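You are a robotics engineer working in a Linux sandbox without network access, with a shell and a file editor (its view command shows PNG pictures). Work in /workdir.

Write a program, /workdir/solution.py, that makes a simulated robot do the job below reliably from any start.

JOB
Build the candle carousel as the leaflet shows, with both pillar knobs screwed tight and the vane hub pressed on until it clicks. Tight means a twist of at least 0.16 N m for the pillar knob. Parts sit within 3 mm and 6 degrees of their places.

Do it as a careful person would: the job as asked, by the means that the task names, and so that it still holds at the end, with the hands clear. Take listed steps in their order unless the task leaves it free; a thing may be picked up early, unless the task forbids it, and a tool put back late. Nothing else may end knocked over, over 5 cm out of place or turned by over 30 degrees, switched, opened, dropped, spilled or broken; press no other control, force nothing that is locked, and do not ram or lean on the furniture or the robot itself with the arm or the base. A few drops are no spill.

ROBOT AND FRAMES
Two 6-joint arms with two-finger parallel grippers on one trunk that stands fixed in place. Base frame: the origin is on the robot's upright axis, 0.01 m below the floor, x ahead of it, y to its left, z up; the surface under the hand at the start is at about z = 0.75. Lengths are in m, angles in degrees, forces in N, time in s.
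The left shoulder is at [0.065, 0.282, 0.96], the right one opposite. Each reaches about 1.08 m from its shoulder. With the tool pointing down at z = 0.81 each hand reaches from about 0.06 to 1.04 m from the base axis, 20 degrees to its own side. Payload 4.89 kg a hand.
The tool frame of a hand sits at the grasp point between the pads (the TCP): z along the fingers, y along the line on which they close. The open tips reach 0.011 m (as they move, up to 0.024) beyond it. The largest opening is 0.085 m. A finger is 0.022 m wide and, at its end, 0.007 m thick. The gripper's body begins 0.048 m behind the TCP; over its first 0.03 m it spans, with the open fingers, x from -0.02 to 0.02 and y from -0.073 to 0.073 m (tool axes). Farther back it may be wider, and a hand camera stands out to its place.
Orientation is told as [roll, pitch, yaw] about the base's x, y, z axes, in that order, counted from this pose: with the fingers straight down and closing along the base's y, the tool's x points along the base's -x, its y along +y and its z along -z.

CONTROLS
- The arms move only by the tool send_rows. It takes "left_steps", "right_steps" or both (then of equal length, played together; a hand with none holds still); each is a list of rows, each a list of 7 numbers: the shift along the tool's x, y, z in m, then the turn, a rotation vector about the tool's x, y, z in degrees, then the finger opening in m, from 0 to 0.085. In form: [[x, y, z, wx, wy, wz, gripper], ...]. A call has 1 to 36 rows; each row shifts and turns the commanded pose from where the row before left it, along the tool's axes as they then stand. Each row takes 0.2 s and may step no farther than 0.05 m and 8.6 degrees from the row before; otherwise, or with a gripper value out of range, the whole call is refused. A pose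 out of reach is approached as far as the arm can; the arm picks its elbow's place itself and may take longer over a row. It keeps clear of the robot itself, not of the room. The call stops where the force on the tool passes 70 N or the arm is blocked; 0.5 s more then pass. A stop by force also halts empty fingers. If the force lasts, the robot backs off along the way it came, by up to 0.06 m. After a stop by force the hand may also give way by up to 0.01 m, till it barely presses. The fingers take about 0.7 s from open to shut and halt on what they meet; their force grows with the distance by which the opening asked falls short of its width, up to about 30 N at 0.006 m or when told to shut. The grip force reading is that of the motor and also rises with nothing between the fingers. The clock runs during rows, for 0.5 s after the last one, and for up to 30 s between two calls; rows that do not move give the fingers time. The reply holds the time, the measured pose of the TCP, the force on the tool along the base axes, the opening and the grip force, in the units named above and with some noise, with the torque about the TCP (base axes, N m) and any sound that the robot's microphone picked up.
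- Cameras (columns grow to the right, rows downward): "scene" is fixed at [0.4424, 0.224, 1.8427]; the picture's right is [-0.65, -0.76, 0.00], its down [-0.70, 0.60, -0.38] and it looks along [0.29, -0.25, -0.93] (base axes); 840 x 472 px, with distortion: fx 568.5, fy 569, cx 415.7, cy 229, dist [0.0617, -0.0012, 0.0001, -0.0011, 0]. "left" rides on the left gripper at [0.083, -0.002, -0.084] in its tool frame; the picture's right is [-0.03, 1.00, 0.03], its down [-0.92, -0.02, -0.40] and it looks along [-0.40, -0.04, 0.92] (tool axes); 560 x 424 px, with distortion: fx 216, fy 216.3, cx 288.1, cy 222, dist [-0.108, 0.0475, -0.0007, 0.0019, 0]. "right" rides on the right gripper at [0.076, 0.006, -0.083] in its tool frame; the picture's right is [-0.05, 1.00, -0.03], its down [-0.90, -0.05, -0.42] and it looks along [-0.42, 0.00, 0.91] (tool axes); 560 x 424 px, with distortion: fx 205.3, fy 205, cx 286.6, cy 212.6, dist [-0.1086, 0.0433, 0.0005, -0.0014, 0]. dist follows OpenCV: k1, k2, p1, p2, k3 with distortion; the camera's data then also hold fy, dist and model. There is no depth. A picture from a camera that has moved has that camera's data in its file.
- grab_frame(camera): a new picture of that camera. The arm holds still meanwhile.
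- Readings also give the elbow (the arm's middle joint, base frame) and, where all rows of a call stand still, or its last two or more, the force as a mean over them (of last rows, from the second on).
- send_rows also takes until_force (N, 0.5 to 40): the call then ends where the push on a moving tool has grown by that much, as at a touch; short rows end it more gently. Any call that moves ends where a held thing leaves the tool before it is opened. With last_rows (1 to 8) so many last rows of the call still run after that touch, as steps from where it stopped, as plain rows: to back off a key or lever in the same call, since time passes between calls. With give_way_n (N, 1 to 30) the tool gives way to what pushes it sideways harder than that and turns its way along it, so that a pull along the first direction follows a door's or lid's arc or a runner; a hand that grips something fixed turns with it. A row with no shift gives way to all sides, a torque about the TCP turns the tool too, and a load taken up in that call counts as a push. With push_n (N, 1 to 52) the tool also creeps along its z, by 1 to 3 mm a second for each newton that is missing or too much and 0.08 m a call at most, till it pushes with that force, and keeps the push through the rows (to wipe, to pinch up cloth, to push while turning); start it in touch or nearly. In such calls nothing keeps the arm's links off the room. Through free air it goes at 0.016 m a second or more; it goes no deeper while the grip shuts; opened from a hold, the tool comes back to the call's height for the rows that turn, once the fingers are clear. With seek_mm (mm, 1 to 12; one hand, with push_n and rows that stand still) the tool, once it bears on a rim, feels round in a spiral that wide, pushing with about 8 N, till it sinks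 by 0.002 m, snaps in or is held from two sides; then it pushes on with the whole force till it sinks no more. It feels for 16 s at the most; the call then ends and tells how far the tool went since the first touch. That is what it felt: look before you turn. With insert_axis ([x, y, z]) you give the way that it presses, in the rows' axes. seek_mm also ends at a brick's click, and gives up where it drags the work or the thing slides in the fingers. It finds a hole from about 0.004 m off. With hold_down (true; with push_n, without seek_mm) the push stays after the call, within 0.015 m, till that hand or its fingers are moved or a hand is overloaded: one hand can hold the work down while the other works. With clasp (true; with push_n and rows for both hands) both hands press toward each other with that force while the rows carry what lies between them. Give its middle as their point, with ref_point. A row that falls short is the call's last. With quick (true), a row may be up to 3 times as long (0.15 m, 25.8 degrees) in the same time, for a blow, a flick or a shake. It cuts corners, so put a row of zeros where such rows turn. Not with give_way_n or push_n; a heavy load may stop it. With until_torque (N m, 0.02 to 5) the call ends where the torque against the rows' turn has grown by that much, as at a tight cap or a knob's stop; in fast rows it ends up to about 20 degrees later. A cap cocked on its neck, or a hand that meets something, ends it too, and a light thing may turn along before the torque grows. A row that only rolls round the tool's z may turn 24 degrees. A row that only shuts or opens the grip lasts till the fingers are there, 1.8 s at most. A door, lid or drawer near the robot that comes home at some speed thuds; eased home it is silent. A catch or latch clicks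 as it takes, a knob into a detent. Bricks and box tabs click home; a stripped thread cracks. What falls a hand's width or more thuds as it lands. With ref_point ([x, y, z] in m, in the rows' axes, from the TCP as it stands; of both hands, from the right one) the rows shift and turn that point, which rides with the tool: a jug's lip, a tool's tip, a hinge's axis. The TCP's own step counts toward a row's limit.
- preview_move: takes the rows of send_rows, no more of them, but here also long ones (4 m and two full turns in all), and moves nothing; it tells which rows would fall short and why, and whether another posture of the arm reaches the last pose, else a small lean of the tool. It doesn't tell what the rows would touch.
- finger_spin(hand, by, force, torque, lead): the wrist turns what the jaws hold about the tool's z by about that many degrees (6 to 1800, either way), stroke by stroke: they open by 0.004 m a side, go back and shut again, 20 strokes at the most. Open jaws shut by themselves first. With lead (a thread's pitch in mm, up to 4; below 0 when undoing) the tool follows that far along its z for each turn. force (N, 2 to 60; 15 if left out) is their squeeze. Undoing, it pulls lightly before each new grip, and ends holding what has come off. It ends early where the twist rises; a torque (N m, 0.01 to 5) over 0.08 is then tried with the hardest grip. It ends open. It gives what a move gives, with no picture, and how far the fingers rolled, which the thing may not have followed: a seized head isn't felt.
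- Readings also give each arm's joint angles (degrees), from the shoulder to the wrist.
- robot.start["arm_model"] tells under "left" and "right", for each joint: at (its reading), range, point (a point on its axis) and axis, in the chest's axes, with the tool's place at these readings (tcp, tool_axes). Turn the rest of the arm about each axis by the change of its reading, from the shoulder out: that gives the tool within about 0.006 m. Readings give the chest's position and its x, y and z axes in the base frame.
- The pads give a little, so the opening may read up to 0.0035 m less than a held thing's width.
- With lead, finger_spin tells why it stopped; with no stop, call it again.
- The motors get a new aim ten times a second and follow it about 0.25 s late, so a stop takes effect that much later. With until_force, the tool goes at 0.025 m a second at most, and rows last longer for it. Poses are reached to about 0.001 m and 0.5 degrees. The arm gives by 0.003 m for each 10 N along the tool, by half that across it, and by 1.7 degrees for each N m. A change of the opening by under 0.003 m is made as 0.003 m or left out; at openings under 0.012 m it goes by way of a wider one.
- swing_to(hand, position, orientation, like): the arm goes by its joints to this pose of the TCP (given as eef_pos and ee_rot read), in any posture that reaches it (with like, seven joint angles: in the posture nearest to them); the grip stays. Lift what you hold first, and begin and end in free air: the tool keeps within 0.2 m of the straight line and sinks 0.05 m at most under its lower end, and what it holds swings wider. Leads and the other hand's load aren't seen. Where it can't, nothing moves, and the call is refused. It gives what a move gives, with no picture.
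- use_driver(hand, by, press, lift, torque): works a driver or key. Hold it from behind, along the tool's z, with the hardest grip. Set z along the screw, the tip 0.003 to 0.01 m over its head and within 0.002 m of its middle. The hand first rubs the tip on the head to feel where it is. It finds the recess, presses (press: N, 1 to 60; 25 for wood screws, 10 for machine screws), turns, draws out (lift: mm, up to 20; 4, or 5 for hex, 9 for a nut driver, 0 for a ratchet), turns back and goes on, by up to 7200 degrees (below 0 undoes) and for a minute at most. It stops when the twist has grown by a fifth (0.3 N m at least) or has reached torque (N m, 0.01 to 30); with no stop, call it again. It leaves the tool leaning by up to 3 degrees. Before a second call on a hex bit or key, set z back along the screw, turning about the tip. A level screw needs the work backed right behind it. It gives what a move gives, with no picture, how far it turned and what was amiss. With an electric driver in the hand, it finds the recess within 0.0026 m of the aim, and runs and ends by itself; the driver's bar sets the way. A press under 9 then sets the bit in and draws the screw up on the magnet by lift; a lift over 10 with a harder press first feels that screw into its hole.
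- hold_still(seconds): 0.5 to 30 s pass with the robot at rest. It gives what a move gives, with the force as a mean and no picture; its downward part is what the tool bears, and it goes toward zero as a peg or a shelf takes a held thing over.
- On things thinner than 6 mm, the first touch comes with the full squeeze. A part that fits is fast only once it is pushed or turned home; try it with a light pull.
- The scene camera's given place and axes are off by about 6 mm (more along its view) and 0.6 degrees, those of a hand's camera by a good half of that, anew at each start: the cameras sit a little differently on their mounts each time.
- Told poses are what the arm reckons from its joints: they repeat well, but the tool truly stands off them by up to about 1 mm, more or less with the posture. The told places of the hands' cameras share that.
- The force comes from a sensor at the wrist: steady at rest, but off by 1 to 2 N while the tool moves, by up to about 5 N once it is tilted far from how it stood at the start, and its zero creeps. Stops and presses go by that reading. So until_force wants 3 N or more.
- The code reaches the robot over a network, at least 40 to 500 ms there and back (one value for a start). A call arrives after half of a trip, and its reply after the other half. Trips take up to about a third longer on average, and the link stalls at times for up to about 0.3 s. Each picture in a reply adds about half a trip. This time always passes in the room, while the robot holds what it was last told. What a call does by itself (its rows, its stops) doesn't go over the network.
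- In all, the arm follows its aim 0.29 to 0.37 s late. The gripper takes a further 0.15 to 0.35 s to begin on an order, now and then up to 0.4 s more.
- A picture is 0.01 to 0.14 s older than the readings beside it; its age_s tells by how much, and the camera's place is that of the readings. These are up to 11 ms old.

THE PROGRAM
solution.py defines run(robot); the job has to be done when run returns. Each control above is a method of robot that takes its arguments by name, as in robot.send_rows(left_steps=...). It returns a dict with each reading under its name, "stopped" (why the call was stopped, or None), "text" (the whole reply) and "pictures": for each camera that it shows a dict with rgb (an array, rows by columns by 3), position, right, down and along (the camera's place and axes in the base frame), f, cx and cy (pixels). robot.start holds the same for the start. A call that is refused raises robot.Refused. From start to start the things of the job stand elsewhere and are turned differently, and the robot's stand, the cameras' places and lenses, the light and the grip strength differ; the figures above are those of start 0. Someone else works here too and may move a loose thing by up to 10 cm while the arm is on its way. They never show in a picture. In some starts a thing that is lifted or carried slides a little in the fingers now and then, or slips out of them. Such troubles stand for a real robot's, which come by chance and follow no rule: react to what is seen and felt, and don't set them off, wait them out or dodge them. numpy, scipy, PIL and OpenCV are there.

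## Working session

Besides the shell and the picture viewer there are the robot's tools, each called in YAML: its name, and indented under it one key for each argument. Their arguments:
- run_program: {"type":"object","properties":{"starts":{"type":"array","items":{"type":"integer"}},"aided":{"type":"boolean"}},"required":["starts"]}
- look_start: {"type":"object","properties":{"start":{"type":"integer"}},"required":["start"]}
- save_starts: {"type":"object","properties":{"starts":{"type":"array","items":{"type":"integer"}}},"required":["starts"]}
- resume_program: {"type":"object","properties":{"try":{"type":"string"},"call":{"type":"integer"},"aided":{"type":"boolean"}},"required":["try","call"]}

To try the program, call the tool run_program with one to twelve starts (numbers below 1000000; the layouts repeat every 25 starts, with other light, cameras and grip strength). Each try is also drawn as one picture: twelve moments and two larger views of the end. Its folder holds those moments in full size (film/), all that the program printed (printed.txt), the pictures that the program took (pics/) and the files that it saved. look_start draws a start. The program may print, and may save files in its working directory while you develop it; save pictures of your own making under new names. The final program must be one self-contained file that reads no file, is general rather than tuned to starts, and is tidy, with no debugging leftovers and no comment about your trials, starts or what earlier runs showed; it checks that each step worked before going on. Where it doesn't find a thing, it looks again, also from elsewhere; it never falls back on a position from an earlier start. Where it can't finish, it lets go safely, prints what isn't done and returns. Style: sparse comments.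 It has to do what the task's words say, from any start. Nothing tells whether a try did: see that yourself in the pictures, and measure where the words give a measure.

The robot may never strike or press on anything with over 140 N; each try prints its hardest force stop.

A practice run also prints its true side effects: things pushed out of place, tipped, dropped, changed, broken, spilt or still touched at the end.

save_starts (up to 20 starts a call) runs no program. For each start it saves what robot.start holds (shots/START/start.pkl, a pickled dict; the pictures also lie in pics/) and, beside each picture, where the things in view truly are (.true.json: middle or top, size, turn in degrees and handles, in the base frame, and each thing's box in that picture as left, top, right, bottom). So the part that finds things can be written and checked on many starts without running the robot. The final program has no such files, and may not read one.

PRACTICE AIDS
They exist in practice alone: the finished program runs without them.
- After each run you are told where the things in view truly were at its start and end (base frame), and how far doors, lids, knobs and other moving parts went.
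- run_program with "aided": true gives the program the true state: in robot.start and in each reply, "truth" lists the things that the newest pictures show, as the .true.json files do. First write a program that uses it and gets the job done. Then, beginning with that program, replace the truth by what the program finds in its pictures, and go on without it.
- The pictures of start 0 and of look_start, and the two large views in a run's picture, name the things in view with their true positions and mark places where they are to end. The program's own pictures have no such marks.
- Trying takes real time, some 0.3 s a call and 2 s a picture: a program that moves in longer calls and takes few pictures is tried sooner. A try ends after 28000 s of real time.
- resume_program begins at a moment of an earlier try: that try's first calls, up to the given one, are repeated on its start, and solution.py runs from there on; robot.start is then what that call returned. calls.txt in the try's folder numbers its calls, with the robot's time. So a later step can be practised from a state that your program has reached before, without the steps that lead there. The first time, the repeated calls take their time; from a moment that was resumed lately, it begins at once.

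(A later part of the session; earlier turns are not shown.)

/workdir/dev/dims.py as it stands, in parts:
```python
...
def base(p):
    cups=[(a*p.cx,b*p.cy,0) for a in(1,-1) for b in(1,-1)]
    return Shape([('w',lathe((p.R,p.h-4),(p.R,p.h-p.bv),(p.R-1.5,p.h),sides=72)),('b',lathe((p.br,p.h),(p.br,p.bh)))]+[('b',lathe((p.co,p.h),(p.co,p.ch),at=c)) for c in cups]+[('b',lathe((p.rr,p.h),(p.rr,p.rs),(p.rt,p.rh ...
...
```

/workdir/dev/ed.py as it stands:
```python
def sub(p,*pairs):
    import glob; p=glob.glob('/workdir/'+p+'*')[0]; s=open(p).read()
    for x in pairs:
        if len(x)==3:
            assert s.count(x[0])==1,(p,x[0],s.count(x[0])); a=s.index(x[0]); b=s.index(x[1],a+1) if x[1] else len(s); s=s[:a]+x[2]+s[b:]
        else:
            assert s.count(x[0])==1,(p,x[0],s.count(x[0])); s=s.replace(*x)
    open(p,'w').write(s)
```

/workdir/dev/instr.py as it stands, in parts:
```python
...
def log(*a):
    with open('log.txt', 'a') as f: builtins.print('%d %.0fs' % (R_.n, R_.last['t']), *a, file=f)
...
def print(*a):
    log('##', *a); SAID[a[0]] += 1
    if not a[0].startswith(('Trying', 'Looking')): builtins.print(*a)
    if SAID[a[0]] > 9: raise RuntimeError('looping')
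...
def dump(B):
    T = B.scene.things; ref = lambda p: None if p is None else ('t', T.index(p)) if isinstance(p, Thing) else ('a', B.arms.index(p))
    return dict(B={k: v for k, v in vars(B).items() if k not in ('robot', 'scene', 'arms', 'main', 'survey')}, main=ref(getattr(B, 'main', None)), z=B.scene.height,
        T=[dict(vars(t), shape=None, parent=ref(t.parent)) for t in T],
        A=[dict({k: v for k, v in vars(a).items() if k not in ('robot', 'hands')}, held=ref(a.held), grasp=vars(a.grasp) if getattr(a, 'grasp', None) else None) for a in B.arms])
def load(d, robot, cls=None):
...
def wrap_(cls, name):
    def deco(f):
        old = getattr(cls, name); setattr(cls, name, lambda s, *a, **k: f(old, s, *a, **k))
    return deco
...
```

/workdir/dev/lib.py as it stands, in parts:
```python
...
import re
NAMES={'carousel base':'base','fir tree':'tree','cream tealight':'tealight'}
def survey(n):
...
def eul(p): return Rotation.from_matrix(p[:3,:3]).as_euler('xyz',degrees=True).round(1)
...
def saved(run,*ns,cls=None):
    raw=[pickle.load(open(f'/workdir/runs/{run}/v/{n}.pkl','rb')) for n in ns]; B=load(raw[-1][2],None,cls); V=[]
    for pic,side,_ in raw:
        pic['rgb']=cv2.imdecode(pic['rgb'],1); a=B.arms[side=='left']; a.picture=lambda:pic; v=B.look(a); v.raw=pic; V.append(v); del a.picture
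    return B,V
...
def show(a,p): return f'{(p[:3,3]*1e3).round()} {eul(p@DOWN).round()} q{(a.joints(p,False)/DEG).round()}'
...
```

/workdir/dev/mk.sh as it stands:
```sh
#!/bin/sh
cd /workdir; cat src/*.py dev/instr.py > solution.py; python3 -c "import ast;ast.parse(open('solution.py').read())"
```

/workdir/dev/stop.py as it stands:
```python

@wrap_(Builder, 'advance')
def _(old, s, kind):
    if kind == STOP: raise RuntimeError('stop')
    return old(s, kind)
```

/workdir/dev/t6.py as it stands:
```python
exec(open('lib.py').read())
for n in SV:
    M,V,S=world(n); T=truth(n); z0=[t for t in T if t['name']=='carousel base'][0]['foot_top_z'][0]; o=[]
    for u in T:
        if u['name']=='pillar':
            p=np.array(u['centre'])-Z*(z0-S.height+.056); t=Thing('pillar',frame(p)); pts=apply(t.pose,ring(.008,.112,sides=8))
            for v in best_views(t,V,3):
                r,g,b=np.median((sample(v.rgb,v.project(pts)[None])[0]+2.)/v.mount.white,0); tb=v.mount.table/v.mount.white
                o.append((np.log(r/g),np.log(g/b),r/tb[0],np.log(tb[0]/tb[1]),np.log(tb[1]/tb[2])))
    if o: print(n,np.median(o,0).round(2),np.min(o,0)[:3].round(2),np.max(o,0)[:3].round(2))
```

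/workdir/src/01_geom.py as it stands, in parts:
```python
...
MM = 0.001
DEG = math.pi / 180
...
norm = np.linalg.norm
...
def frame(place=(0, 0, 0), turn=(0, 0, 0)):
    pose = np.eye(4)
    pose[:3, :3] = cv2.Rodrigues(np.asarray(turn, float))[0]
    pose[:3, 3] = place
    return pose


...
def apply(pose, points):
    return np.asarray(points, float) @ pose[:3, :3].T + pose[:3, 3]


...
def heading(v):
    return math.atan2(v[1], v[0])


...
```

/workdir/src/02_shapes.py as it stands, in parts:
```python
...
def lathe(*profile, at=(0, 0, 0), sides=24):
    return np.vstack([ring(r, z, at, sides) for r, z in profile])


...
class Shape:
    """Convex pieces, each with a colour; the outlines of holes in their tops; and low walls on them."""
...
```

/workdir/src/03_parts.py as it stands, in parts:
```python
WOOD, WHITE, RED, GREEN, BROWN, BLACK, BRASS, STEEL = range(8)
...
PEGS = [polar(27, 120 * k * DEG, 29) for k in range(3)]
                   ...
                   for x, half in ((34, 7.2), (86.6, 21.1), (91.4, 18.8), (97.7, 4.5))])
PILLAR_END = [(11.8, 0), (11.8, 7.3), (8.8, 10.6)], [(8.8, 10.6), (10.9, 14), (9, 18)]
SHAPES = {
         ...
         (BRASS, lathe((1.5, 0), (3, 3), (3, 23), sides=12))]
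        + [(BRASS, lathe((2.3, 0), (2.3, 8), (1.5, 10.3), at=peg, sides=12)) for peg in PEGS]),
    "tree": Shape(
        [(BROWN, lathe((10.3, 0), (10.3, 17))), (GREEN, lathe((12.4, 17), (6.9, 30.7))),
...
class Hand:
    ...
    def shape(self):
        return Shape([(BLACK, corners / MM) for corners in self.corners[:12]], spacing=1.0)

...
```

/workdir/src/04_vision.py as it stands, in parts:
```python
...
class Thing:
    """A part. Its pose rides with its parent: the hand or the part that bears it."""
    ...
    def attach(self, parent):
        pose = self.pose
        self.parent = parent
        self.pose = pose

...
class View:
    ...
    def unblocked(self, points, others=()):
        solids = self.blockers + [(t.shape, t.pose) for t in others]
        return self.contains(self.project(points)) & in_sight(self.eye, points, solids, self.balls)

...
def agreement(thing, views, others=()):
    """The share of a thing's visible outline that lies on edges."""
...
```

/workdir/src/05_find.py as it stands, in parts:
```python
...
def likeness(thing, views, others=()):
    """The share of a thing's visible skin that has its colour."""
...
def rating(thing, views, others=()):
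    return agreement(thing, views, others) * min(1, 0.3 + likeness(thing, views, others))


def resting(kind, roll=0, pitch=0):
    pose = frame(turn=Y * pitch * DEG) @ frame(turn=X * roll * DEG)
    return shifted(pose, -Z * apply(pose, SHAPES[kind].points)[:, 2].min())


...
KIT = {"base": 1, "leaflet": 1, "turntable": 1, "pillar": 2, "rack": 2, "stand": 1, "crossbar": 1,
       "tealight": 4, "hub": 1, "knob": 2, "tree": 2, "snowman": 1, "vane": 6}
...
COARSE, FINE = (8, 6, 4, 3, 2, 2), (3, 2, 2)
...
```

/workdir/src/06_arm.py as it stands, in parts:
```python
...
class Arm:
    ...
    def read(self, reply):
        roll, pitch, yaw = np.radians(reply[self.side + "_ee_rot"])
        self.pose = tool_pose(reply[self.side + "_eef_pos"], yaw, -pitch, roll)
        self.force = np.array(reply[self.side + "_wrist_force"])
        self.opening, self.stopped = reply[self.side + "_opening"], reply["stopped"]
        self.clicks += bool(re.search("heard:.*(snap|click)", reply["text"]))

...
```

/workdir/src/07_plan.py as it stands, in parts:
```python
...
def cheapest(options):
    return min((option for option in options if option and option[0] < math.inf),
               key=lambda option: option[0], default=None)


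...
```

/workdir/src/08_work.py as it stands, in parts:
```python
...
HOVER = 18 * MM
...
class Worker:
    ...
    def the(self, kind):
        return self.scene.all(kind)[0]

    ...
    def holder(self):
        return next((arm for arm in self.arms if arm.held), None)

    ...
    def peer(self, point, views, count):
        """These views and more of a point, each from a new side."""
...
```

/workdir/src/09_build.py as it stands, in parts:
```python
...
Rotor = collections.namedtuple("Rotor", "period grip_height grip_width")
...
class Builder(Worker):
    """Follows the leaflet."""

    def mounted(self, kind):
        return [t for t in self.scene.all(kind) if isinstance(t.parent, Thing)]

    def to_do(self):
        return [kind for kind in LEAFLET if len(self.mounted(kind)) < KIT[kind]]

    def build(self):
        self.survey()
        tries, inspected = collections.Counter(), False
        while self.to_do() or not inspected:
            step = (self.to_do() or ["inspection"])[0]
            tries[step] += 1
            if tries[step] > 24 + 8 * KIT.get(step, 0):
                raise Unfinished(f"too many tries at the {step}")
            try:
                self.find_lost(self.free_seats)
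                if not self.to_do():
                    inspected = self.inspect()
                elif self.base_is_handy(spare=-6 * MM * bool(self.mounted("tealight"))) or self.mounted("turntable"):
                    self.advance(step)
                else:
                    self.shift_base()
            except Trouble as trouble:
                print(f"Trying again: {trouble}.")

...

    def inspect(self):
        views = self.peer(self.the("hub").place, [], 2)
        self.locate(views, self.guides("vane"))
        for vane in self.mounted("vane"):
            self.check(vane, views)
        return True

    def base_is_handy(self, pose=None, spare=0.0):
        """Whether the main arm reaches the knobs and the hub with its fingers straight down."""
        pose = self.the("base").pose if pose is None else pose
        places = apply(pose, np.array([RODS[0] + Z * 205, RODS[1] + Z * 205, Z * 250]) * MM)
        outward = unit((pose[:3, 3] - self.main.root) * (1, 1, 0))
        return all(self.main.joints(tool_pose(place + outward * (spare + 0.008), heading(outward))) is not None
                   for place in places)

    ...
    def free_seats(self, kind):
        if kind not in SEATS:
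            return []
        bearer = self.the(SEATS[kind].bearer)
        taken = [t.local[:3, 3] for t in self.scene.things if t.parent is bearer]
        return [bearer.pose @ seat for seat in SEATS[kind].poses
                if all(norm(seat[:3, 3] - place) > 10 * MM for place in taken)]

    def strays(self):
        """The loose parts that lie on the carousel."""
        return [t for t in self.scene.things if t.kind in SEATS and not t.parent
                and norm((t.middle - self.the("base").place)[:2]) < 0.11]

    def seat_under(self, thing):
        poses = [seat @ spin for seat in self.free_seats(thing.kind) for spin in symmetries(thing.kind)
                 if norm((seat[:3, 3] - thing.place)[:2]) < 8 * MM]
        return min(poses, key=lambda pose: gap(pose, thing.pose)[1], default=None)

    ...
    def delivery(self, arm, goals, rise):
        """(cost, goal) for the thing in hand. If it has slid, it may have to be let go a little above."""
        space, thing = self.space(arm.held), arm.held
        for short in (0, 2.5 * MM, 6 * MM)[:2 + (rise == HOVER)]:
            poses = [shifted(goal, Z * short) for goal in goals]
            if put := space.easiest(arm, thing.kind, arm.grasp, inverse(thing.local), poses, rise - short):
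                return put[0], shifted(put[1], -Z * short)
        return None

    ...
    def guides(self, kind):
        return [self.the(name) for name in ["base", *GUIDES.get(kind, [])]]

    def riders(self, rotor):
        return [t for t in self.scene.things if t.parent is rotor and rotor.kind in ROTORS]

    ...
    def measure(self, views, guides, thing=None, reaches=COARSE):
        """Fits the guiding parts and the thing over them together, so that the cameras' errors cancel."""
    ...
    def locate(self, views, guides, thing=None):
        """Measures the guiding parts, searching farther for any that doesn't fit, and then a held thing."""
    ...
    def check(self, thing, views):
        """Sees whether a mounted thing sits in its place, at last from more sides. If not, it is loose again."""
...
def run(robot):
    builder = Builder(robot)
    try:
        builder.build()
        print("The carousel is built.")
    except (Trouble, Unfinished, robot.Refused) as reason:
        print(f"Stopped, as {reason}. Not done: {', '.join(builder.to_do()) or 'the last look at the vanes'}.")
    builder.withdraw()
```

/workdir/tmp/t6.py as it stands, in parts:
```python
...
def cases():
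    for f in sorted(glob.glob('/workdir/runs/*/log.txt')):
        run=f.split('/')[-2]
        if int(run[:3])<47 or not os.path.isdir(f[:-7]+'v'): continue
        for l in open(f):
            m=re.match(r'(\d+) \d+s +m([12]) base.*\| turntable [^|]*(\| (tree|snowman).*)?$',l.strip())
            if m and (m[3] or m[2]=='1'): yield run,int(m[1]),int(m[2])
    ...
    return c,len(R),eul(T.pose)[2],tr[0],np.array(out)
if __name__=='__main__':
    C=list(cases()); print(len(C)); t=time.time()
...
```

```bash
cd /workdir && grep -n "HOVER =\|HOVER," src/0[1-8]*.py | head -3; python3 - <<'E'
import sys; sys.path.insert(0,'dev')
from ed import sub
sub('src/09',('''Rotor = collections.namedtuple("Rotor", "period grip_height grip_width")
ROTORS = {"turntable": Rotor(120, 138 * MM, 5.6 * MM), "hub": Rotor(60, 29.5 * MM, 14 * MM)}''',
'''Rotor = collections.namedtuple("Rotor", "period step doubt grip_height grip_width")
ROTORS = {"turntable": Rotor(120, 3, 0.06, 138 * MM, 5.6 * MM), "hub": Rotor(60, 60, 0.2, 29.5 * MM, 14 * MM)}'''),
('before, (_, height, width) =','before, (*_, height, width) ='),
('''        for rotor in [part for part in guides if self.riders(part)]:
''','''        if scores[0] < 0.3 and not''','''        reoriented = [self.orient(part, views) for part in guides if part.kind in ROTORS]
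        if thing:
            self.find_in_fingers(views, thing)
        if thing or min(scores) < 0.55 or any(reoriented):
            scores = self.measure(views, guides, thing, FINE)
'''),
('''    def find_in_fingers(''','''    def orient(self, rotor, views):
        """A rotor may roll on by itself, and only its seats and riders show it. Returns how far it has."""
        things, fitted, trials = self.scene.things, rotor.local, []
        period, step, doubt, *_ = ROTORS[rotor.kind]
        reach = 180 if self.riders(rotor) else period // 2
        for angle in range(-(reach // step) * step, reach, step):
            rotor.local = fitted @ frame(turn=Z * angle * DEG)
            fit = 5 * agreement(rotor, views, things) + sum(rating(t, views, things) for t in self.riders(rotor))
            trials.append((doubt * bool(angle) + abs(angle) / 1200 - fit, angle, rotor.local))
        _, angle, rotor.local = cheapest(trials)
        return angle

    def find_in_fingers('''))
E
cat > tmp/t8.py <<'E'
s=open('/workdir/tmp/t6.py').read(); exec(s[:s.index('def job')])
w=lambda x,p:(x+p/2)%p-p/2
def job(c):
    run,n,k=c; rng=np.random.default_rng(n)
    B,V=saved(run,*range(n-k+1,n+1))
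    S=B.scene; T=B.the('turntable'); base=B.the('base')
    TR=[x for v in V for x in (v.raw['truth'].get('things',[]) if isinstance(v.raw['truth'],dict) else v.raw['truth'])]
    tr=[x for x in TR if x['name']=='turntable'][0]
    new=[t for t in B.strays() if t.kind in('tree','snowman')]
    for t in new:
        p=B.seat_under(t)
        if p is not None: t.pose=p; t.attach(T)
    e0=w(eul(T.pose)[2]-tr['yaw']-30,120); y0=eul(T.pose)[2]
    figs=[x for x in TR if x['name'] in('fir tree','snowman') and norm(np.subtract(x['centre'],tr['centre'])-(0,0,-.019))<.029]
    offpeg=any(abs(w(heading(np.subtract(x['centre'],tr['centre']))/DEG-tr['yaw']-30,120))>12 for x in figs)
    kick=0 if abs(e0)>7 or rng.random()<.3 else rng.uniform(-70,70)
    T.local=T.local@frame(turn=Z*kick*DEG); t=time.process_time()
    B.locate(V,[base,T])
    return c,len(B.riders(T)),bool(B.holder()),offpeg,round(e0),round(kick),round(w(eul(T.pose)[2]-y0,360)),round(w(eul(T.pose)[2]-tr['yaw']-30,120)),[round(float(rating(r,V,S.things)),2) for r in B.riders(T)],round(time.process_time()-t,1)
if __name__=='__main__':
    C=list(dict.fromkeys(cases())); t=time.time()
    with Pool(2,maxtasksperchild=10) as p: O=p.map(job,C,4)
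    pickle.dump(O,open('/workdir/tmp/rot2.pkl','wb')); print(len(O),time.time()-t,np.mean([o[-1] for o in O]))
    print('were off, now right',sum(abs(o[4])>7 and abs(o[7])<=7 for o in O))
    for o in O:
        if abs(o[7])>7 or abs(o[4])<=7 and abs(o[6])>12 or abs(o[6])>80: print(o)
E
python3 tmp/t8.py
```

```text
src/08_work.py:8:HOVER = 18 * MM
543 545.1016552448273 1.9377532228360959
were off, now right 73
(('047_start126', 105, 1), 0, False, False, 0, 69, 115, -4, [], 0.3)
(('047_start126', 151, 2), 0, True, False, 0, -20, -8, -8, [], 0.5)
(('047_start132', 123, 2), 0, True, False, 0, -62, -120, 0, [], 0.6)
(('047_start139', 163, 2), 0, True, False, 1, -66, -120, 1, [], 0.5)
(('048_start128', 310, 2), 2, False, True, 40, 0, 2, 42, [0.1, 0.56], 3.1)
(('048_start128', 321, 1), 2, False, True, 36, 0, 84, 0, [0.04, 0.65], 1.5)
(('048_start128', 383, 2), 3, False, True, 49, 0, -9, 40, [0.09, 0.31, 0.27], 4.2)
(('048_start139', 105, 1), 0, False, False, 1, 69, 120, 1, [], 0.3)
(('049_start130', 237, 2), 0, True, False, 0, -58, -121, -2, [], 0.5)
(('049_start130', 307, 2), 1, True, False, 1, 24, -139, -19, [0.11], 2.0)
(('049_start131', 281, 2), 0, True, False, 1, 57, 120, 0, [], 0.6)
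(('051_start215', 256, 2), 0, True, False, 0, 68, 120, 0, [], 0.6)
(('055_start238', 261, 2), 1, True, False, -1, 10, -122, -3, [0.09], 2.2)
(('055_start238', 301, 2), 2, True, False, 1, -42, 112, -7, [0.09, 0.29], 3.3)
(('055_start239', 284, 2), 0, True, False, 0, -67, -121, 0, [], 0.6)
(('055_start241', 277, 2), 1, True, False, 1, -36, -126, -5, [0.09], 2.3)
(('055_start241', 315, 2), 2, True, False, 0, 53, 120, 0, [0.51, 0.05], 3.5)
(('055_start244', 374, 2), 2, True, True, -44, 0, 110, -54, [0.61, 0.07], 3.2)
(('055_start244', 377, 2), 2, True, True, -44, 0, 109, -55, [0.64, 0.12], 3.2)
(('055_start244', 386, 2), 3, False, True, -49, 0, -1, -50, [0.07, 0.57, 0.46], 4.5)
(('056_start242', 315, 2), 2, False, True, -45, 0, -1, -47, [0.07, 0.63], 3.3)
(('056_start242', 346, 2), 2, True, True, -49, 0, 3, -46, [0.19, 0.56], 3.5)
(('056_start242', 352, 2), 2, True, True, -45, 0, -2, -47, [0.22, 0.57], 3.5)
(('056_start242', 360, 2), 3, False, True, -47, 0, 1, -46, [0.25, 0.57, 0.47], 4.2)
(('056_start248', 312, 2), 2, True, False, 0, -19, -8, -8, [0.08, 0.4], 3.2)
(('056_start250', 289, 2), 0, True, False, -1, -57, -120, -1, [], 0.6)
```

```bash
cd /workdir && cat > tmp/t9.py <<'E'
s=open('/workdir/tmp/t6.py').read(); exec(s[:s.index('def job')])
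w=lambda x,p:(x+p/2)%p-p/2
def job(c):
    run,n,k=c; rng=np.random.default_rng(n)
    B,V=saved(run,*range(n-k+1,n+1))
    S=B.scene; T=B.the('turntable'); base=B.the('base')
    TR=[x for v in V for x in (v.raw['truth'].get('things',[]) if isinstance(v.raw['truth'],dict) else v.raw['truth'])]
    tr=[x for x in TR if x['name']=='turntable'][0]
    new=[t for t in B.strays() if t.kind in('tree','snowman')]
    for t in new:
        p=B.seat_under(t)
        if p is not None: t.pose=p; t.attach(T)
    e0=w(eul(T.pose)[2]-tr['yaw']-30,120)
    figs=[x for x in TR if x['name'] in('fir tree','snowman') and norm(np.subtract(x['centre'],tr['centre'])-(0,0,-.019))<.029]
    offpeg=any(abs(w(heading(np.subtract(x['centre'],tr['centre']))/DEG-tr['yaw']-30,120))>12 for x in figs)
    if offpeg: return None
    L=T.local; opts=[]
    for j in (0,120,240):
        T.local=L@frame(turn=Z*(j-e0)*DEG); opts.append((sum(min([norm(r.middle-x['centre']) for r in B.riders(T)] or [0]) for x in figs)+1e-3*bool(j),T.local))
    T.local=cheapest(opts)[1]; y0=eul(T.pose)[2]
    T.local=T.local@frame(turn=Z*rng.uniform(-60,60)*DEG)
    B.measure(V,[base,T]); off=rng.uniform(-1.5,1.5); L=T.local@frame(turn=Z*(y0-eul(T.pose)[2]+off)*DEG); T.local=L
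    pegs=[Thing('peg',p) for p in B.free_seats('tree')]
    for p in pegs: p.attach(T)
    marks=B.riders(T)+pegs; out=[]
    for ang in range(-180,180,3) if len(pegs)<3 else range(-60,60,3):
        T.local=L@frame(turn=Z*ang*DEG); row=[]
        for m in marks:
            if m.kind=='peg': T.local=L@frame(turn=Z*(ang+60)*DEG); m0=m.local; m.local=frame(turn=-Z*60*DEG)@m0
            others=[t for t in S.things if t is not m]; pts=apply(m.pose,m.shape.skin[:24])
            row.append([(v.unblocked(pts,others).mean(),agreement(m,[v],others),likeness(m,[v],others),norm(v.eye-m.middle)) for v in V])
            if m.kind=='peg': m.local=m0
        out.append(row)
    out=np.array(out)
    return c,[m.kind for m in marks],bool(B.holder()),len(new),out if len(out)>50 else np.tile(out,(3,1,1,1))
if __name__=='__main__':
    C=list(dict.fromkeys(cases())); t=time.time()
    with Pool(2,maxtasksperchild=10) as p: O=[o for o in p.map(job,C,4) if o]
    pickle.dump(O,open('/workdir/tmp/rot3.pkl','wb')); print(len(O),time.time()-t)
E
python3 tmp/t9.py
```

```text
518 571.1638133525848
```

```bash
cd /workdir && cat > tmp/t7.py <<'E'
import pickle,numpy as np,itertools
np.set_printoptions(precision=2,suppress=True,linewidth=200)
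O=pickle.load(open('tmp/rot3.pkl','rb')); A=np.arange(-180,180,3)
w=lambda x,p:(x+p/2)%p-p/2
for kind in ('peg','tree','snowman'):
    X=np.concatenate([o[4][:,i].transpose(1,0,2) for o in O for i,k in enumerate(o[1]) if k==kind])
    for lo,hi in ((.05,.4),(.4,.8),(.8,1.1)):
        t=X[:,60]; t=t[(t[:,0]>lo)&(t[:,0]<=hi)]; f=X[:,abs(w(A,120))>20].reshape(-1,4); f=f[(f[:,0]>lo)&(f[:,0]<=hi)]
        if len(t): print(kind,lo,len(t),'true',t[:,1:3].mean(0),t[:,1:3].std(0),'false',f[:,1:3].mean(0),f[:,1:3].std(0))
def ev(name,fn):
    G={}
    for o in O:
        n=sum(k!='peg' for k in o[1]); s=fn(*np.moveaxis(o[4],3,0),np.array([k=='peg' for k in o[1]])[None,:,None]).sum((1,2)); d=abs(w(A,360 if n else 120))
        G.setdefault((n,'hold' if o[2] else 'post' if o[3] else 'top'),[]).append((s[d<8].max()-s[(d>12)&(d<100)].max(),s[d<8].max()-s[d>=100].max() if n else 9,o[0]))
    print(name)
    for k in sorted(G): m=np.array([g[:2] for g in G[k]]); print('  ',k,len(m),np.percentile(m[:,0],[0,5,50]),np.percentile(m[:,1],[0,5,50]),min(G[k])[2])
ev('rating',lambda v,a,l,d,p:v*(a*np.minimum(1,.3+l)-.2))
ev('sum',lambda v,a,l,d,p:v*(a+l-.6)/2)
E
python3 tmp/t7.py
```

```text
peg 0.05 140 true [0.25 0.  ] [0.18 0.  ] false [0.07 0.  ] [0.1 0. ]
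peg 0.4 163 true [0.39 0.  ] [0.16 0.  ] false [0.12 0.  ] [0.12 0.  ]
peg 0.8 831 true [0.44 0.  ] [0.14 0.  ] false [0.13 0.  ] [0.12 0.  ]
tree 0.05 180 true [0.51 0.32] [0.15 0.29] false [0.16 0.1 ] [0.1  0.21]
tree 0.4 213 true [0.53 0.67] [0.11 0.16] false [0.18 0.11] [0.08 0.18]
tree 0.8 471 true [0.51 0.77] [0.09 0.15] false [0.18 0.16] [0.09 0.2 ]
snowman 0.4 14 true [0.5  0.48] [0.07 0.23] false [0.22 0.27] [0.09 0.23]
snowman 0.8 42 true [0.49 0.69] [0.07 0.25] false [0.24 0.35] [0.1  0.28]
rating
   (0, 'hold') 88 [-0.13  0.03  0.17] [9. 9. 9.] ('066_start415', 267, 2)
   (0, 'top') 20 [0.05 0.08 0.13] [9. 9. 9.] ('048_start139', 99, 1)
   (1, 'hold') 85 [0.03 0.08 0.26] [-0.12 -0.02  0.27] ('053_start228', 325, 2)
   (1, 'post') 43 [0.07 0.28 0.55] [0.33 0.55 0.75] ('066_start415', 274, 2)
   (1, 'top') 80 [0.22 0.27 0.36] [0.24 0.32 0.43] ('055_start241', 247, 1)
   (2, 'hold') 66 [-0.05  0.06  0.46] [-0.06 -0.02  0.24] ('051_start202', 369, 2)
   (2, 'post') 38 [0.34 0.61 0.85] [0.13 0.26 0.56] ('048_start126', 389, 2)
   (2, 'top') 72 [0.24 0.33 0.58] [-0.02  0.14  0.27] ('051_start212', 295, 1)
   (3, 'post') 26 [0.64 0.73 0.93] [0.44 0.53 0.89] ('066_start415', 363, 2)
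sum
   (0, 'hold') 88 [-0.19  0.08  0.28] [9. 9. 9.] ('066_start415', 267, 2)
   (0, 'top') 20 [0.1  0.14 0.24] [9. 9. 9.] ('048_start139', 99, 1)
   (1, 'hold') 85 [0.02 0.09 0.31] [-0.17 -0.01  0.34] ('056_start242', 309, 2)
   (1, 'post') 43 [-0.02  0.29  0.55] [0.37 0.59 0.95] ('066_start415', 274, 2)
   (1, 'top') 80 [0.26 0.28 0.41] [0.29 0.38 0.6 ] ('055_start241', 247, 1)
   (2, 'hold') 66 [-0.02  0.13  0.44] [-0.09  0.01  0.32] ('055_start238', 301, 2)
   (2, 'post') 38 [0.43 0.44 0.81] [0.18 0.34 0.67] ('056_start247', 291, 2)
   (2, 'top') 72 [0.27 0.42 0.53] [-0.03  0.21  0.33] ('055_start241', 295, 1)
   (3, 'post') 26 [0.37 0.47 0.74] [0.47 0.67 1.06] ('049_start149', 352, 2)
```

```bash
cd /workdir && sed -i '/^for kind in/,/^        if len(t)/d; /^ev(/d' tmp/t7.py && cat >> tmp/t7.py <<'E'
r=lambda a,l:a*np.minimum(1,.3+l)
ev('llr',lambda v,a,l,d,p:np.minimum(1,2.5*v)*np.where(p,.55*(a-.28),a-.34+.5*v*(l-.45)))
ev('riders only',lambda v,a,l,d,p:np.minimum(1,2.5*v)*np.where(p,0,r(a,l)-.27))
ev('rating+',lambda v,a,l,d,p:np.minimum(1,2.5*v)*np.where(p,.5*(a-.27),r(a,l)-.27))
ev('agree',lambda v,a,l,d,p:np.minimum(1,2.5*v)*(a-.3)*np.where(p,.5,1))
E
python3 tmp/t7.py
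```

```text
llr
   (0, 'hold') 88 [-0.04  0.14  0.44] [9. 9. 9.] ('066_start415', 267, 2)
   (0, 'top') 20 [0.25 0.25 0.41] [9. 9. 9.] ('051_start202', 262, 1)
   (1, 'hold') 85 [0.2  0.3  0.53] [0.13 0.2  0.6 ] ('056_start247', 285, 2)
   (1, 'post') 43 [0.24 0.57 0.91] [0.58 0.69 1.2 ] ('066_start415', 274, 2)
   (1, 'top') 80 [0.42 0.49 0.63] [0.42 0.49 0.66] ('055_start241', 247, 1)
   (2, 'hold') 66 [0.13 0.44 0.89] [-0.1   0.15  0.7 ] ('056_start249', 330, 2)
   (2, 'post') 38 [1.02 1.08 1.56] [0.68 0.76 1.27] ('048_start126', 389, 2)
   (2, 'top') 72 [0.34 0.73 1.02] [0.19 0.63 0.82] ('053_start230', 348, 1)
   (3, 'post') 26 [0.98 1.27 1.65] [0.68 1.01 1.57] ('066_start415', 363, 2)
riders only
   (0, 'hold') 88 [0. 0. 0.] [9. 9. 9.] ('047_start126', 148, 2)
   (0, 'top') 20 [0. 0. 0.] [9. 9. 9.] ('047_start126', 99, 1)
   (1, 'hold') 85 [-0.21 -0.09  0.16] [0.05 0.11 0.28] ('056_start247', 285, 2)
   (1, 'post') 43 [0.13 0.32 0.51] [0.34 0.51 0.68] ('053_start229', 278, 2)
   (1, 'top') 80 [0.17 0.19 0.3 ] [0.23 0.26 0.34] ('047_start139', 177, 1)
   (2, 'hold') 66 [0.04 0.11 0.57] [-0.06  0.17  0.45] ('051_start202', 369, 2)
   (2, 'post') 38 [0.43 0.73 1.04] [0.45 0.49 0.72] ('048_start126', 389, 2)
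   (2, 'top') 72 [0.28 0.41 0.7 ] [0.08 0.26 0.41] ('053_start230', 348, 1)
   (3, 'post') 26 [0.7  1.01 1.4 ] [0.48 0.67 1.32] ('066_start415', 363, 2)
rating+
   (0, 'hold') 88 [-0.02  0.12  0.4 ] [9. 9. 9.] ('066_start415', 267, 2)
   (0, 'top') 20 [0.23 0.23 0.38] [9. 9. 9.] ('051_start202', 262, 1)
   (1, 'hold') 85 [0.12 0.22 0.48] [0.09 0.15 0.48] ('056_start247', 285, 2)
   (1, 'post') 43 [0.13 0.35 0.7 ] [0.27 0.46 0.9 ] ('066_start415', 274, 2)
   (1, 'top') 80 [0.3  0.37 0.49] [0.3  0.36 0.49] ('055_start241', 247, 1)
   (2, 'hold') 66 [0.11 0.35 0.7 ] [0.06 0.23 0.56] ('056_start249', 330, 2)
   (2, 'post') 38 [0.63 0.85 1.2 ] [0.52 0.61 0.96] ('048_start126', 389, 2)
   (2, 'top') 72 [0.35 0.56 0.84] [0.06 0.35 0.56] ('053_start230', 348, 1)
   (3, 'post') 26 [0.7  1.01 1.4 ] [0.48 0.67 1.32] ('066_start415', 363, 2)
agree
   (0, 'hold') 88 [-0.05  0.14  0.4 ] [9. 9. 9.] ('066_start415', 267, 2)
   (0, 'top') 20 [0.23 0.23 0.37] [9. 9. 9.] ('048_start126', 139, 1)
   (1, 'hold') 85 [0.17 0.21 0.46] [-0.04  0.13  0.44] ('055_start241', 277, 2)
   (1, 'post') 43 [0.1  0.3  0.72] [0.36 0.39 0.74] ('066_start415', 274, 2)
   (1, 'top') 80 [0.22 0.3  0.43] [0.2  0.25 0.36] ('055_start241', 247, 1)
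   (2, 'hold') 66 [0.05 0.26 0.71] [-0.17  0.04  0.49] ('056_start249', 330, 2)
   (2, 'post') 38 [0.68 0.84 1.08] [0.43 0.67 0.86] ('066_start415', 317, 2)
   (2, 'top') 72 [0.19 0.42 0.69] [-0.05  0.26  0.51] ('053_start230', 348, 1)
   (3, 'post') 26 [0.96 0.98 1.27] [0.33 0.35 0.74] ('055_start239', 391, 2)
```

```bash
cd /workdir && python3 - <<'E'
import sys; sys.path.insert(0,'dev')
from ed import sub
sub('src/03',('''PILLAR_END = ''','''PEG = (2.3, 0), (2.3, 8), (1.5, 10.3)
PILLAR_END = '''),
('''lathe((2.3, 0), (2.3, 8), (1.5, 10.3), at=peg, sides=12)) for peg in PEGS]),
''','''lathe(*PEG, at=peg, sides=12)) for peg in PEGS]),
    "peg": Shape([(BRASS, lathe(*PEG, sides=12))]),
'''))
sub('src/05',('''def resting(kind''','''def evidence(thing, views, others):
    """Above zero where a thing shows, below where it should and doesn't, and zero where it would be hidden."""
    others, points = [t for t in others if t is not thing], apply(thing.pose, thing.shape.skin[:24])
    weight, quality = (0.5, agreement) if thing.kind == "peg" else (1, rating)
    return weight / len(views) * sum(min(1, 2.5 * share) * (quality(thing, [view], others) - 0.27)
                                     for view in views if (share := view.unblocked(points, others).mean()))


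def resting(kind'''))
sub('src/09',('Rotor(120, 3, 0.06,','Rotor(120, 3, 0.07,'),
('''    def orient(self''','''    def find_in_fingers(''','''    def orient(self, rotor, views):
        """A rotor may roll on by itself, which only its pegs and riders show. Returns how far it has."""
        things, fitted, riders = self.scene.things, rotor.local, self.riders(rotor)
        period, step, doubt, *_ = ROTORS[rotor.kind]
        pegs = [Thing("peg", seat) for seat in self.free_seats("tree") if rotor.kind == "turntable"]
        for peg in pegs:
            peg.attach(rotor)
        trials = []
        for angle in [angle for angle in range(-180, 180, step) if riders or abs(angle) <= period / 2]:
            rotor.local = fitted @ frame(turn=Z * angle * DEG)
            fit = sum(evidence(rider, views, things) for rider in riders)
            fit += sum(evidence(peg, views, [t for t in things if t is not rotor]) for peg in pegs)
            trials.append((doubt * bool(angle) + abs(angle) / 1500 - fit, angle, rotor.local))
        _, angle, rotor.local = cheapest(trials)
        return angle

'''),
('''    """Follows the leaflet."""

''','''    """Follows the leaflet."""

    uninspected = "snowman", "vane"

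'''),
('''if len(self.mounted(kind)) < KIT[kind]]''','''if len(self.mounted(kind)) < KIT[kind] or kind in self.uninspected]'''),
('''        tries, inspected = collections.Counter(), False
        while self.to_do() or not inspected:
            step = (self.to_do() or ["inspection"])[0]
            tries[step] += 1
            if tries[step] > 24 + 8 * KIT.get(step, 0):''','''        tries = collections.Counter()
        while self.to_do():
            step = self.to_do()[0]
            tries[step] += 1
            if tries[step] > 24 + 8 * KIT[step]:'''),
('''                if not self.to_do():
                    inspected = self.inspect()
''','''                if len(self.mounted(step)) == KIT[step]:
                    self.inspect(self.guides(step))
'''),
('''    def inspect(self):''','''    def base_is_handy''','''    def inspect(self, guides):
        """Looks a full rotor over from two sides."""
        views = self.peer(guides[-1].middle, [], 2)
        self.locate(views, guides)
        for thing in self.riders(guides[-1]):
            self.check(thing, views)
        self.uninspected = self.uninspected[1:]

'''),
('''(0, 2.5 * MM, 6 * MM)[:2 + (rise == HOVER)]''','''(0, 2.5 * MM, 6 * MM, 15 * MM)[:4 if rise == HOVER else 2]'''),
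('''{', '.join(builder.to_do()) or 'the last look at the vanes'}''','''{', '.join(builder.to_do())}'''))
E
grep -n "SHAPES" src/*.py | grep -v 'SHAPES\[' ; python3 dev/lint.py
sed -i 's/B.locate(V,\[base,T\])/B.locate(V,[base,T]) if not offpeg else 0/; s/^    for o in O:/    for o in [o for o in O if not o[3]]:/; s/and abs(o\[6\])>12 or abs(o\[6\])>80:/and o[1] and abs(o[6])>12 or o[1] and abs(o[6])>80:/' tmp/t8.py; python3 tmp/t8.py
```

```text
src/03_parts.py:12:SHAPES = {
unused def run
2209 lines
543 507.61617493629456 1.8009208103130752
were off, now right 57
(('047_start126', 151, 2), 0, True, False, 0, -20, -8, -8, [], 0.6)
(('049_start149', 247, 2), 0, True, False, -1, 34, 46, 45, [], 0.6)
(('051_start202', 369, 2), 2, True, False, 0, -17, -8, -8, [0.46, 0.02], 2.8)
(('056_start248', 312, 2), 2, True, False, 0, -19, -8, -8, [0.08, 0.4], 2.4)
```

```bash
cd /workdir && cat > tmp/t10.py <<'E'
exec(open('/workdir/dev/lib.py').read())
from multiprocessing import Pool
def cases():
    for f in sorted(glob.glob('/workdir/runs/*/log.txt')):
        run=f.split('/')[-2]
        if int(run[:3])<53 or not os.path.isdir(f[:-7]+'v'): continue
        for l in open(f):
            m=re.match(r'(\d+) \d+s +m([12]) base[^|]*\| hub [^|]*(\| (vane).*)?$',l.strip())
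            if m: yield run,int(m[1]),int(m[2])
def job(c):
    run,n,k=c
    try: B,V=saved(run,*range(n-k+1,n+1))
    except Exception: return
    S=B.scene; H=B.the('hub'); base=B.the('base')
    if B.strays(): return
    got=[]; old=B.orient; B.orient=lambda *a:got.append(old(*a)) or got[-1]
    B.locate(V,[base,H])
    TR=[x for v in V for x in (v.raw['truth'].get('things',[]) if isinstance(v.raw['truth'],dict) else v.raw['truth']) if x['name']=='vane']
    return c,len(B.riders(H)),got[0],[round(min([norm(r.middle-x['centre']) for x in TR] or [0])/MM) for r in B.riders(H)]
if __name__=='__main__':
    C=list(dict.fromkeys(cases())); t=time.time(); print(len(C))
    with Pool(2,maxtasksperchild=10) as p: O=[o for o in p.map(job,C,4) if o]
    print(len(O),time.time()-t)
    for o in O:
        if o[2]: print(o)
E
timeout 570 python3 tmp/t10.py; python3 - <<'E'
import pickle,glob
f=sorted(glob.glob('/workdir/runs/056_start250/v/*.pkl'),key=lambda f:int(f.split('/')[-1][:-4]))[-1]
import sys; sys.path.insert(0,'/workdir/dev')
exec(open('/workdir/dev/lib.py').read())
t=pickle.load(open(f,'rb'))[0]['truth']; print(type(t), t.keys() if isinstance(t,dict) else '')
for x in (t['things'] if isinstance(t,dict) else t): print(x)
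E
```

```text
282
184 45.87896919250488Traceback (most recent call last):
  File "<stdin>", line 5, in <module>
_pickle.UnpicklingError: invalid load key, '\x0a'.
```

```bash
cd /workdir && python3 - <<'E'
exec(open('/workdir/dev/lib.py').read())
f=sorted(glob.glob('/workdir/runs/056_start250/v/*.pkl'),key=lambda f:int(f.split('/')[-1][:-4]))[-1]
t=pickle.load(open(f,'rb'))[0]['truth']; print(type(t), t.keys() if isinstance(t,dict) else '')
for x in (t['things'] if isinstance(t,dict) else t): print(x)
E
ls tmp/*leaf* dev/*leaf* data/*leaf* 2>/dev/null
```

```text
<class 'list'> 
{'name': 'carousel base', 'centre': [0.794, 0.006, 0.824], 'size': [0.21, 0.21, 0.156], 'yaw': -60.0, 'tilt': 0, 'foot_top_z': [0.746, 0.902]}
{'name': 'turntable', 'centre': [0.794, 0.006, 0.847], 'size': [0.084, 0.084, 0.158], 'yaw': 48.0, 'tilt': 0, 'foot_top_z': [0.768, 0.926]}
{'name': 'snowman', 'centre': [0.769, -0.003, 0.828], 'size': [0.024, 0.024, 0.06], 'yaw': -158.0, 'tilt': 0, 'foot_top_z': [0.798, 0.858]}
{'name': 'fir tree', 'centre': [0.8, 0.032, 0.828], 'size': [0.025, 0.025, 0.06], 'yaw': -141.0, 'tilt': 0, 'foot_top_z': [0.798, 0.858]}
{'name': 'fir tree', 'centre': [0.815, -0.012, 0.828], 'size': [0.025, 0.025, 0.06], 'yaw': 48.0, 'tilt': 0, 'foot_top_z': [0.798, 0.858]}
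{'name': 'pillar', 'centre': [0.757, 0.07, 0.824], 'size': [0.024, 0.024, 0.112], 'yaw': -143.0, 'tilt': 0, 'foot_top_z': [0.768, 0.88]}
{'name': 'pillar', 'centre': [0.832, -0.058, 0.824], 'size': [0.024, 0.024, 0.112], 'yaw': 29.0, 'tilt': 0, 'foot_top_z': [0.768, 0.88]}
{'name': 'crossbar', 'centre': [0.794, 0.006, 0.886], 'size': [0.176, 0.024, 0.012], 'yaw': 120.0, 'tilt': 0, 'foot_top_z': [0.88, 0.892]}
{'name': 'vane', 'centre': [0.731, 0.026, 0.928], 'size': [0.103, 0.037, 0.029], 'yaw': 162.0, 'tilt': 3, 'foot_top_z': [0.912, 0.945]}
{'name': 'vane', 'centre': [0.78, 0.071, 0.928], 'size': [0.103, 0.037, 0.029], 'yaw': 102.0, 'tilt': 3, 'foot_top_z': [0.911, 0.945]}
{'name': 'vane', 'centre': [0.746, -0.039, 0.928], 'size': [0.103, 0.037, 0.029], 'yaw': -138.0, 'tilt': 3, 'foot_top_z': [0.911, 0.945]}
{'name': 'vane', 'centre': [0.809, -0.059, 0.928], 'size': [0.103, 0.037, 0.029], 'yaw': -78.0, 'tilt': 3, 'foot_top_z': [0.911, 0.945]}
{'name': 'vane', 'centre': [0.844, 0.051, 0.928], 'size': [0.103, 0.037, 0.029], 'yaw': 42.0, 'tilt': 3, 'foot_top_z': [0.911, 0.945]}
{'name': 'vane', 'centre': [0.858, -0.014, 0.928], 'size': [0.103, 0.037, 0.029], 'yaw': -18.0, 'tilt': 3, 'foot_top_z': [0.911, 0.945]}
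{'name': 'cream tealight', 'centre': [0.814, 0.08, 0.776], 'size': [0.038, 0.038, 0.016], 'yaw': 18.0, 'tilt': 0, 'foot_top_z': [0.768, 0.784]}
{'name': 'cream tealight', 'centre': [0.867, -0.014, 0.776], 'size': [0.038, 0.038, 0.016], 'yaw': 120.0, 'tilt': 0, 'foot_top_z': [0.768, 0.784]}
```

```bash
cd /workdir && cat > dev/judge.py <<'E'
import glob,pickle,sys,re,math,numpy as np
from numpy.linalg import norm
w=lambda x,p:(x+p/2)%p-p/2
pol=lambda r,a,z:np.array([r*math.cos(math.radians(a)),r*math.sin(math.radians(a)),z])
def judge(T):
    """T: dicts name, centre (mm), yaw, tilt. Worst miss of each kind against its seat."""
    g=lambda n:[x for x in T if x['name'].endswith(n)]; b=g('base')[0]; c=b['c']; out={}
    def miss(n,seats):
        if g(n): out[n]='%d:%.1f'%(len(g(n)),max(min(norm(x['c']-s) for s in seats) for x in g(n)))+('/%d'%max(x['tilt'] for x in g(n)) if 'tilt' in b else '')
    miss('turntable',[c+(0,0,23)]); miss('crossbar',[c+(0,0,62)]); miss('pillar',[c+pol(74,b['yaw']+a,0) for a in (0,180)])
    miss('tealight',[c+pol(75,b['yaw']+45+a,-48) for a in (0,90,180,270)])
    t=g('turntable')[0]
    for n in ('tree','snowman'): miss(n,[c+pol(27,t['yaw']+30+a,4) for a in (0,120,240)])
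    if g('vane'):
        y=np.array([x['yaw'] for x in g('vane')]); m=np.angle(np.exp(6j*np.radians(y)).mean(),True)/6
        miss('vane',[c+pol(66,m+a,104) for a in range(0,360,60)]); out['vyaw']='%.0f'%abs(w(y-m,60)).max()
    return ' '.join(f'{k} {v}' for k,v in out.items())
if __name__=='__main__':
    if sys.argv[1:]==['-']:
        N=dict(b='base',T='turntable',s='snowman',t='tree',p='pillar',c='crossbar',v='vane',l='tealight')
        for l in sys.stdin:
            if l.strip(): print(l.split()[0],judge([dict(name=N[k],c=np.array([x,y,z],float),yaw=float(a or 0)) for k,x,y,z,a in re.findall(r'([a-zT])(-?\d+),(-?\d+),(-?\d+)(?:,(-?\d+))?',l)]))
    else:
        exec(open('/workdir/dev/lib.py').read())
        for run in sorted(r for a in sys.argv[1:] for r in glob.glob(f'/workdir/runs/{a}*')):
            if not glob.glob(run+'/v/*') or 'is built' not in open(run+'/printed.txt').read(): continue
            T=[]
            for f in sorted(glob.glob(run+'/v/*.pkl'),key=lambda f:-int(f.split('/')[-1][:-4]))[:2]:
                for x in pickle.load(open(f,'rb'))[0]['truth']:
                    x['c']=np.array(x['centre'])*1e3
                    if not any(y['name']==x['name'] and norm(y['c']-x['c'])<9 for y in T): T.append(x)
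            print(run.split('/')[-1],judge(T),[(x['name'][-4:],(x['c']-T[0]['c'])[2].round(),x['tilt']) for x in T if x['name'][-3:] in('nob','hub')])
E
python3 dev/judge.py 04 05 06 | sed 's/np.float64//g; s/turntable/T/; s/crossbar/c/; s/pillar/p/; s/tealight/l/; s/snowman/s/; s/_start/_/'
```

```text
044_109 T 1:1.0/0 c 1:0.0/0 p 2:0.8/0 l 2:1.1/0 tree 2:1.0/0 s 1:0.6/0 vane 6:2.2/3 vyaw 0 []
044_111 T 1:0.0/1 c 1:0.0/0 p 2:0.6/0 l 2:1.6/0 tree 2:1.1/1 s 1:17.5/1 vane 6:2.5/4 vyaw 0 []
044_113 T 1:1.4/1 c 1:1.4/0 p 2:1.0/0 l 2:1.2/0 tree 2:76.0/98 s 1:72.3/91 vane 6:3.4/4 vyaw 0 []
044_115 T 1:1.4/1 c 1:1.0/0 p 2:0.9/0 l 2:1.5/0 tree 2:1.3/1 s 1:1.0/1 vane 6:2.9/4 vyaw 0 []
044_119 T 1:1.0/0 c 1:0.0/0 p 2:0.4/0 l 2:1.6/0 tree 2:0.9/0 s 1:19.5/0 vane 6:1.7/3 vyaw 0 []
045_113 T 1:0.0/1 c 1:0.0/0 p 2:1.2/0 l 2:1.4/0 tree 2:1.2/1 s 1:19.3/1 vane 6:2.1/3 vyaw 0 []
045_117 T 1:1.0/0 c 1:0.0/0 p 2:1.5/0 l 2:0.8/0 tree 2:1.1/0 s 1:0.1/0 vane 6:2.1/4 vyaw 0 []
045_122 T 1:1.4/1 c 1:0.0/0 p 2:1.0/0 l 2:2.1/0 tree 2:0.7/1 s 1:1.1/1 vane 6:3.3/4 vyaw 0 []
046_120 T 1:0.0/1 c 1:0.0/0 p 2:1.4/0 l 2:0.6/0 tree 2:1.6/1 s 1:18.1/1 vane 6:2.0/3 vyaw 0 []
047_126 T 1:0.0/1 c 1:0.0/0 p 2:1.0/0 l 2:373.7/0 tree 2:1.2/1 s 1:239.3/86 vane 6:446.9/35 vyaw 24 []
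047_132 T 1:1.0/1 c 1:1.4/0 p 2:1.2/0 l 2:258.9/0 tree 2:193.9/98 s 1:316.4/88 vane 6:461.8/77 vyaw 17 []
047_137 T 1:0.0/1 c 1:0.0/0 p 2:0.5/0 l 2:198.2/0 tree 2:1.1/1 s 1:321.8/88 vane 6:432.5/77 vyaw 19 []
048_126 T 1:5.0/3 c 1:196.3/0 p 2:0.1/0 l 2:375.4/0 tree 2:230.7/98 s 1:3.8/3 vane 6:443.3/35 vyaw 24 []
048_128 T 1:3.6/3 c 1:195.3/0 p 2:1.2/180 l 2:132.3/0 tree 2:20.3/3 s 1:24.6/3 vane 6:410.9/35 vyaw 21 []
048_129 T 1:3.0/3 c 1:383.9/0 p 2:1.2/0 l 2:266.1/0 tree 2:2.9/3 s 1:423.6/87 vane 6:422.1/35 vyaw 22 []
048_132 T 1:0.0/0 c 1:310.0/0 p 2:1.1/0 l 2:258.9/0 tree 2:0.5/0 s 1:0.9/0 vane 6:459.3/35 vyaw 21 []
048_137 T 1:2.8/2 c 1:233.2/0 p 2:0.4/0 l 2:200.0/0 tree 2:3.1/2 s 1:2.3/2 vane 6:430.7/77 vyaw 19 []
048_139 T 1:3.6/3 c 1:238.3/0 p 2:0.7/0 l 2:296.9/0 tree 2:162.9/98 s 1:2.4/3 vane 6:445.4/35 vyaw 22 []
049_130 T 1:0.0/0 c 1:0.0/0 p 2:1.0/0 l 2:1.7/0 tree 2:0.8/0 s 1:0.6/0 vane 6:1.3/3 vyaw 0 []
049_131 T 1:0.0/1 c 1:0.0/0 p 2:1.5/0 l 2:1.0/0 tree 2:1.0/1 s 1:1.4/1 vane 6:2.3/3 vyaw 0 []
049_133 T 1:1.0/1 c 1:0.0/0 p 2:0.9/0 l 2:1.1/0 tree 2:1.3/1 s 1:16.1/1 vane 6:2.3/4 vyaw 0 []
049_145 T 1:0.0/0 c 1:1.0/0 p 2:0.5/0 l 2:0.9/0 tree 2:1.1/0 s 1:1.1/0 vane 6:1.5/3 vyaw 0 []
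049_146 T 1:1.4/1 c 1:1.4/0 p 2:1.2/0 l 2:2.2/0 tree 2:0.9/1 s 1:1.6/1 vane 6:3.0/4 vyaw 0 []
049_149 T 1:1.0/0 c 1:1.0/0 p 2:1.1/0 l 2:0.2/0 tree 2:1.1/0 s 1:1.1/0 vane 6:1.7/3 vyaw 0 []
051_202 T 1:0.0/1 c 1:0.0/0 p 2:1.4/0 l 2:1.0/0 tree 2:1.4/1 s 1:0.9/1 vane 6:2.6/4 vyaw 0 []
051_207 T 1:1.4/1 c 1:0.0/0 p 2:0.8/0 l 2:0.9/0 tree 2:1.1/1 s 1:1.2/1 vane 6:3.0/4 vyaw 0 []
051_211 T 1:0.0/1 c 1:0.0/0 p 2:1.1/0 l 2:2.1/0 tree 2:1.1/1 s 1:18.5/1 vane 6:2.2/3 vyaw 0 []
051_212 T 1:1.0/0 c 1:1.4/0 p 2:1.0/0 l 2:1.2/0 tree 2:1.1/0 s 1:0.9/0 vane 6:2.2/3 vyaw 0 []
051_215 T 1:1.4/0 c 1:0.0/0 p 2:0.9/0 l 2:1.1/0 tree 2:0.7/0 s 1:1.1/0 vane 6:2.0/4 vyaw 0 []
051_218 T 1:1.0/1 c 1:1.0/0 p 2:0.8/0 l 2:0.6/0 tree 2:1.2/1 s 1:1.0/1 vane 6:2.8/4 vyaw 0 []
054_233 T 1:0.0/0 c 1:0.0/0 p 2:1.3/180 l 2:1.8/0 tree 2:1.3/0 s 1:1.1/0 vane 6:1.5/3 vyaw 0 []
055_238 T 1:0.0/1 c 1:0.0/0 p 2:1.0/0 l 2:0.9/0 tree 2:0.7/1 s 1:1.0/1 vane 6:2.6/4 vyaw 0 []
055_239 T 1:1.0/1 c 1:1.0/0 p 2:1.1/0 l 2:1.3/0 tree 2:1.7/1 s 1:0.7/1 vane 6:3.3/4 vyaw 0 []
055_241 T 1:0.0/0 c 1:0.0/0 p 2:0.9/0 l 2:1.4/0 tree 2:1.3/0 s 1:0.8/0 vane 6:1.7/3 vyaw 0 []
055_244 T 1:0.0/1 c 1:0.0/0 p 2:0.7/0 l 2:0.2/0 tree 2:21.1/1 s 1:21.8/1 vane 6:2.1/3 vyaw 0 []
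055_245 T 1:1.0/1 c 1:0.0/0 p 2:1.1/0 l 2:1.0/0 tree 2:1.7/1 s 1:18.4/1 vane 6:2.7/4 vyaw 1 []
056_242 T 1:0.0/1 c 1:1.0/0 p 2:1.1/0 l 2:1.5/0 tree 2:21.5/1 s 1:21.3/1 vane 6:1.9/4 vyaw 0 []
056_246 T 1:1.0/1 c 1:1.0/0 p 2:0.8/0 l 2:1.1/0 tree 2:0.5/1 s 1:0.5/1 vane 6:2.5/4 vyaw 0 []
056_247 T 1:1.0/1 c 1:0.0/0 p 2:0.5/0 l 2:1.2/0 tree 2:1.9/1 s 1:0.6/1 vane 6:2.8/4 vyaw 0 []
056_248 T 1:0.0/1 c 1:0.0/0 p 2:0.7/0 l 2:1.8/0 tree 2:0.4/1 s 1:0.4/1 vane 6:2.9/4 vyaw 0 []
056_249 T 1:0.0/1 c 1:0.0/0 p 2:1.2/0 l 2:1.9/0 tree 2:0.6/1 s 1:0.9/1 vane 6:2.2/3 vyaw 0 []
056_250 T 1:0.0/0 c 1:0.0/0 p 2:1.0/0 l 2:1.7/0 tree 2:0.9/0 s 1:0.9/0 vane 6:1.4/3 vyaw 0 []
```

```bash
cd /workdir && python3 - <<'E'
import sys; sys.path.insert(0,'dev')
from ed import sub
sub('dev/instr',('''    @wrap_(Builder, 'turn_rotor')''','''    @wrap_(Builder, 'orient')
    def _(old, s, r, v): a = old(s, r, v); a and log('  ## ORIENT', r.kind, a); return a
    @wrap_(Builder, 'turn_rotor')'''))
E
sh dev/mk.sh; cat dev/stop.py >> solution.py; echo "STOP='pillar'" >> solution.py; sed -i "s/or 'is built' not in open(run+'\/printed.txt').read()//" dev/judge.py
```

```text
(no output)
```

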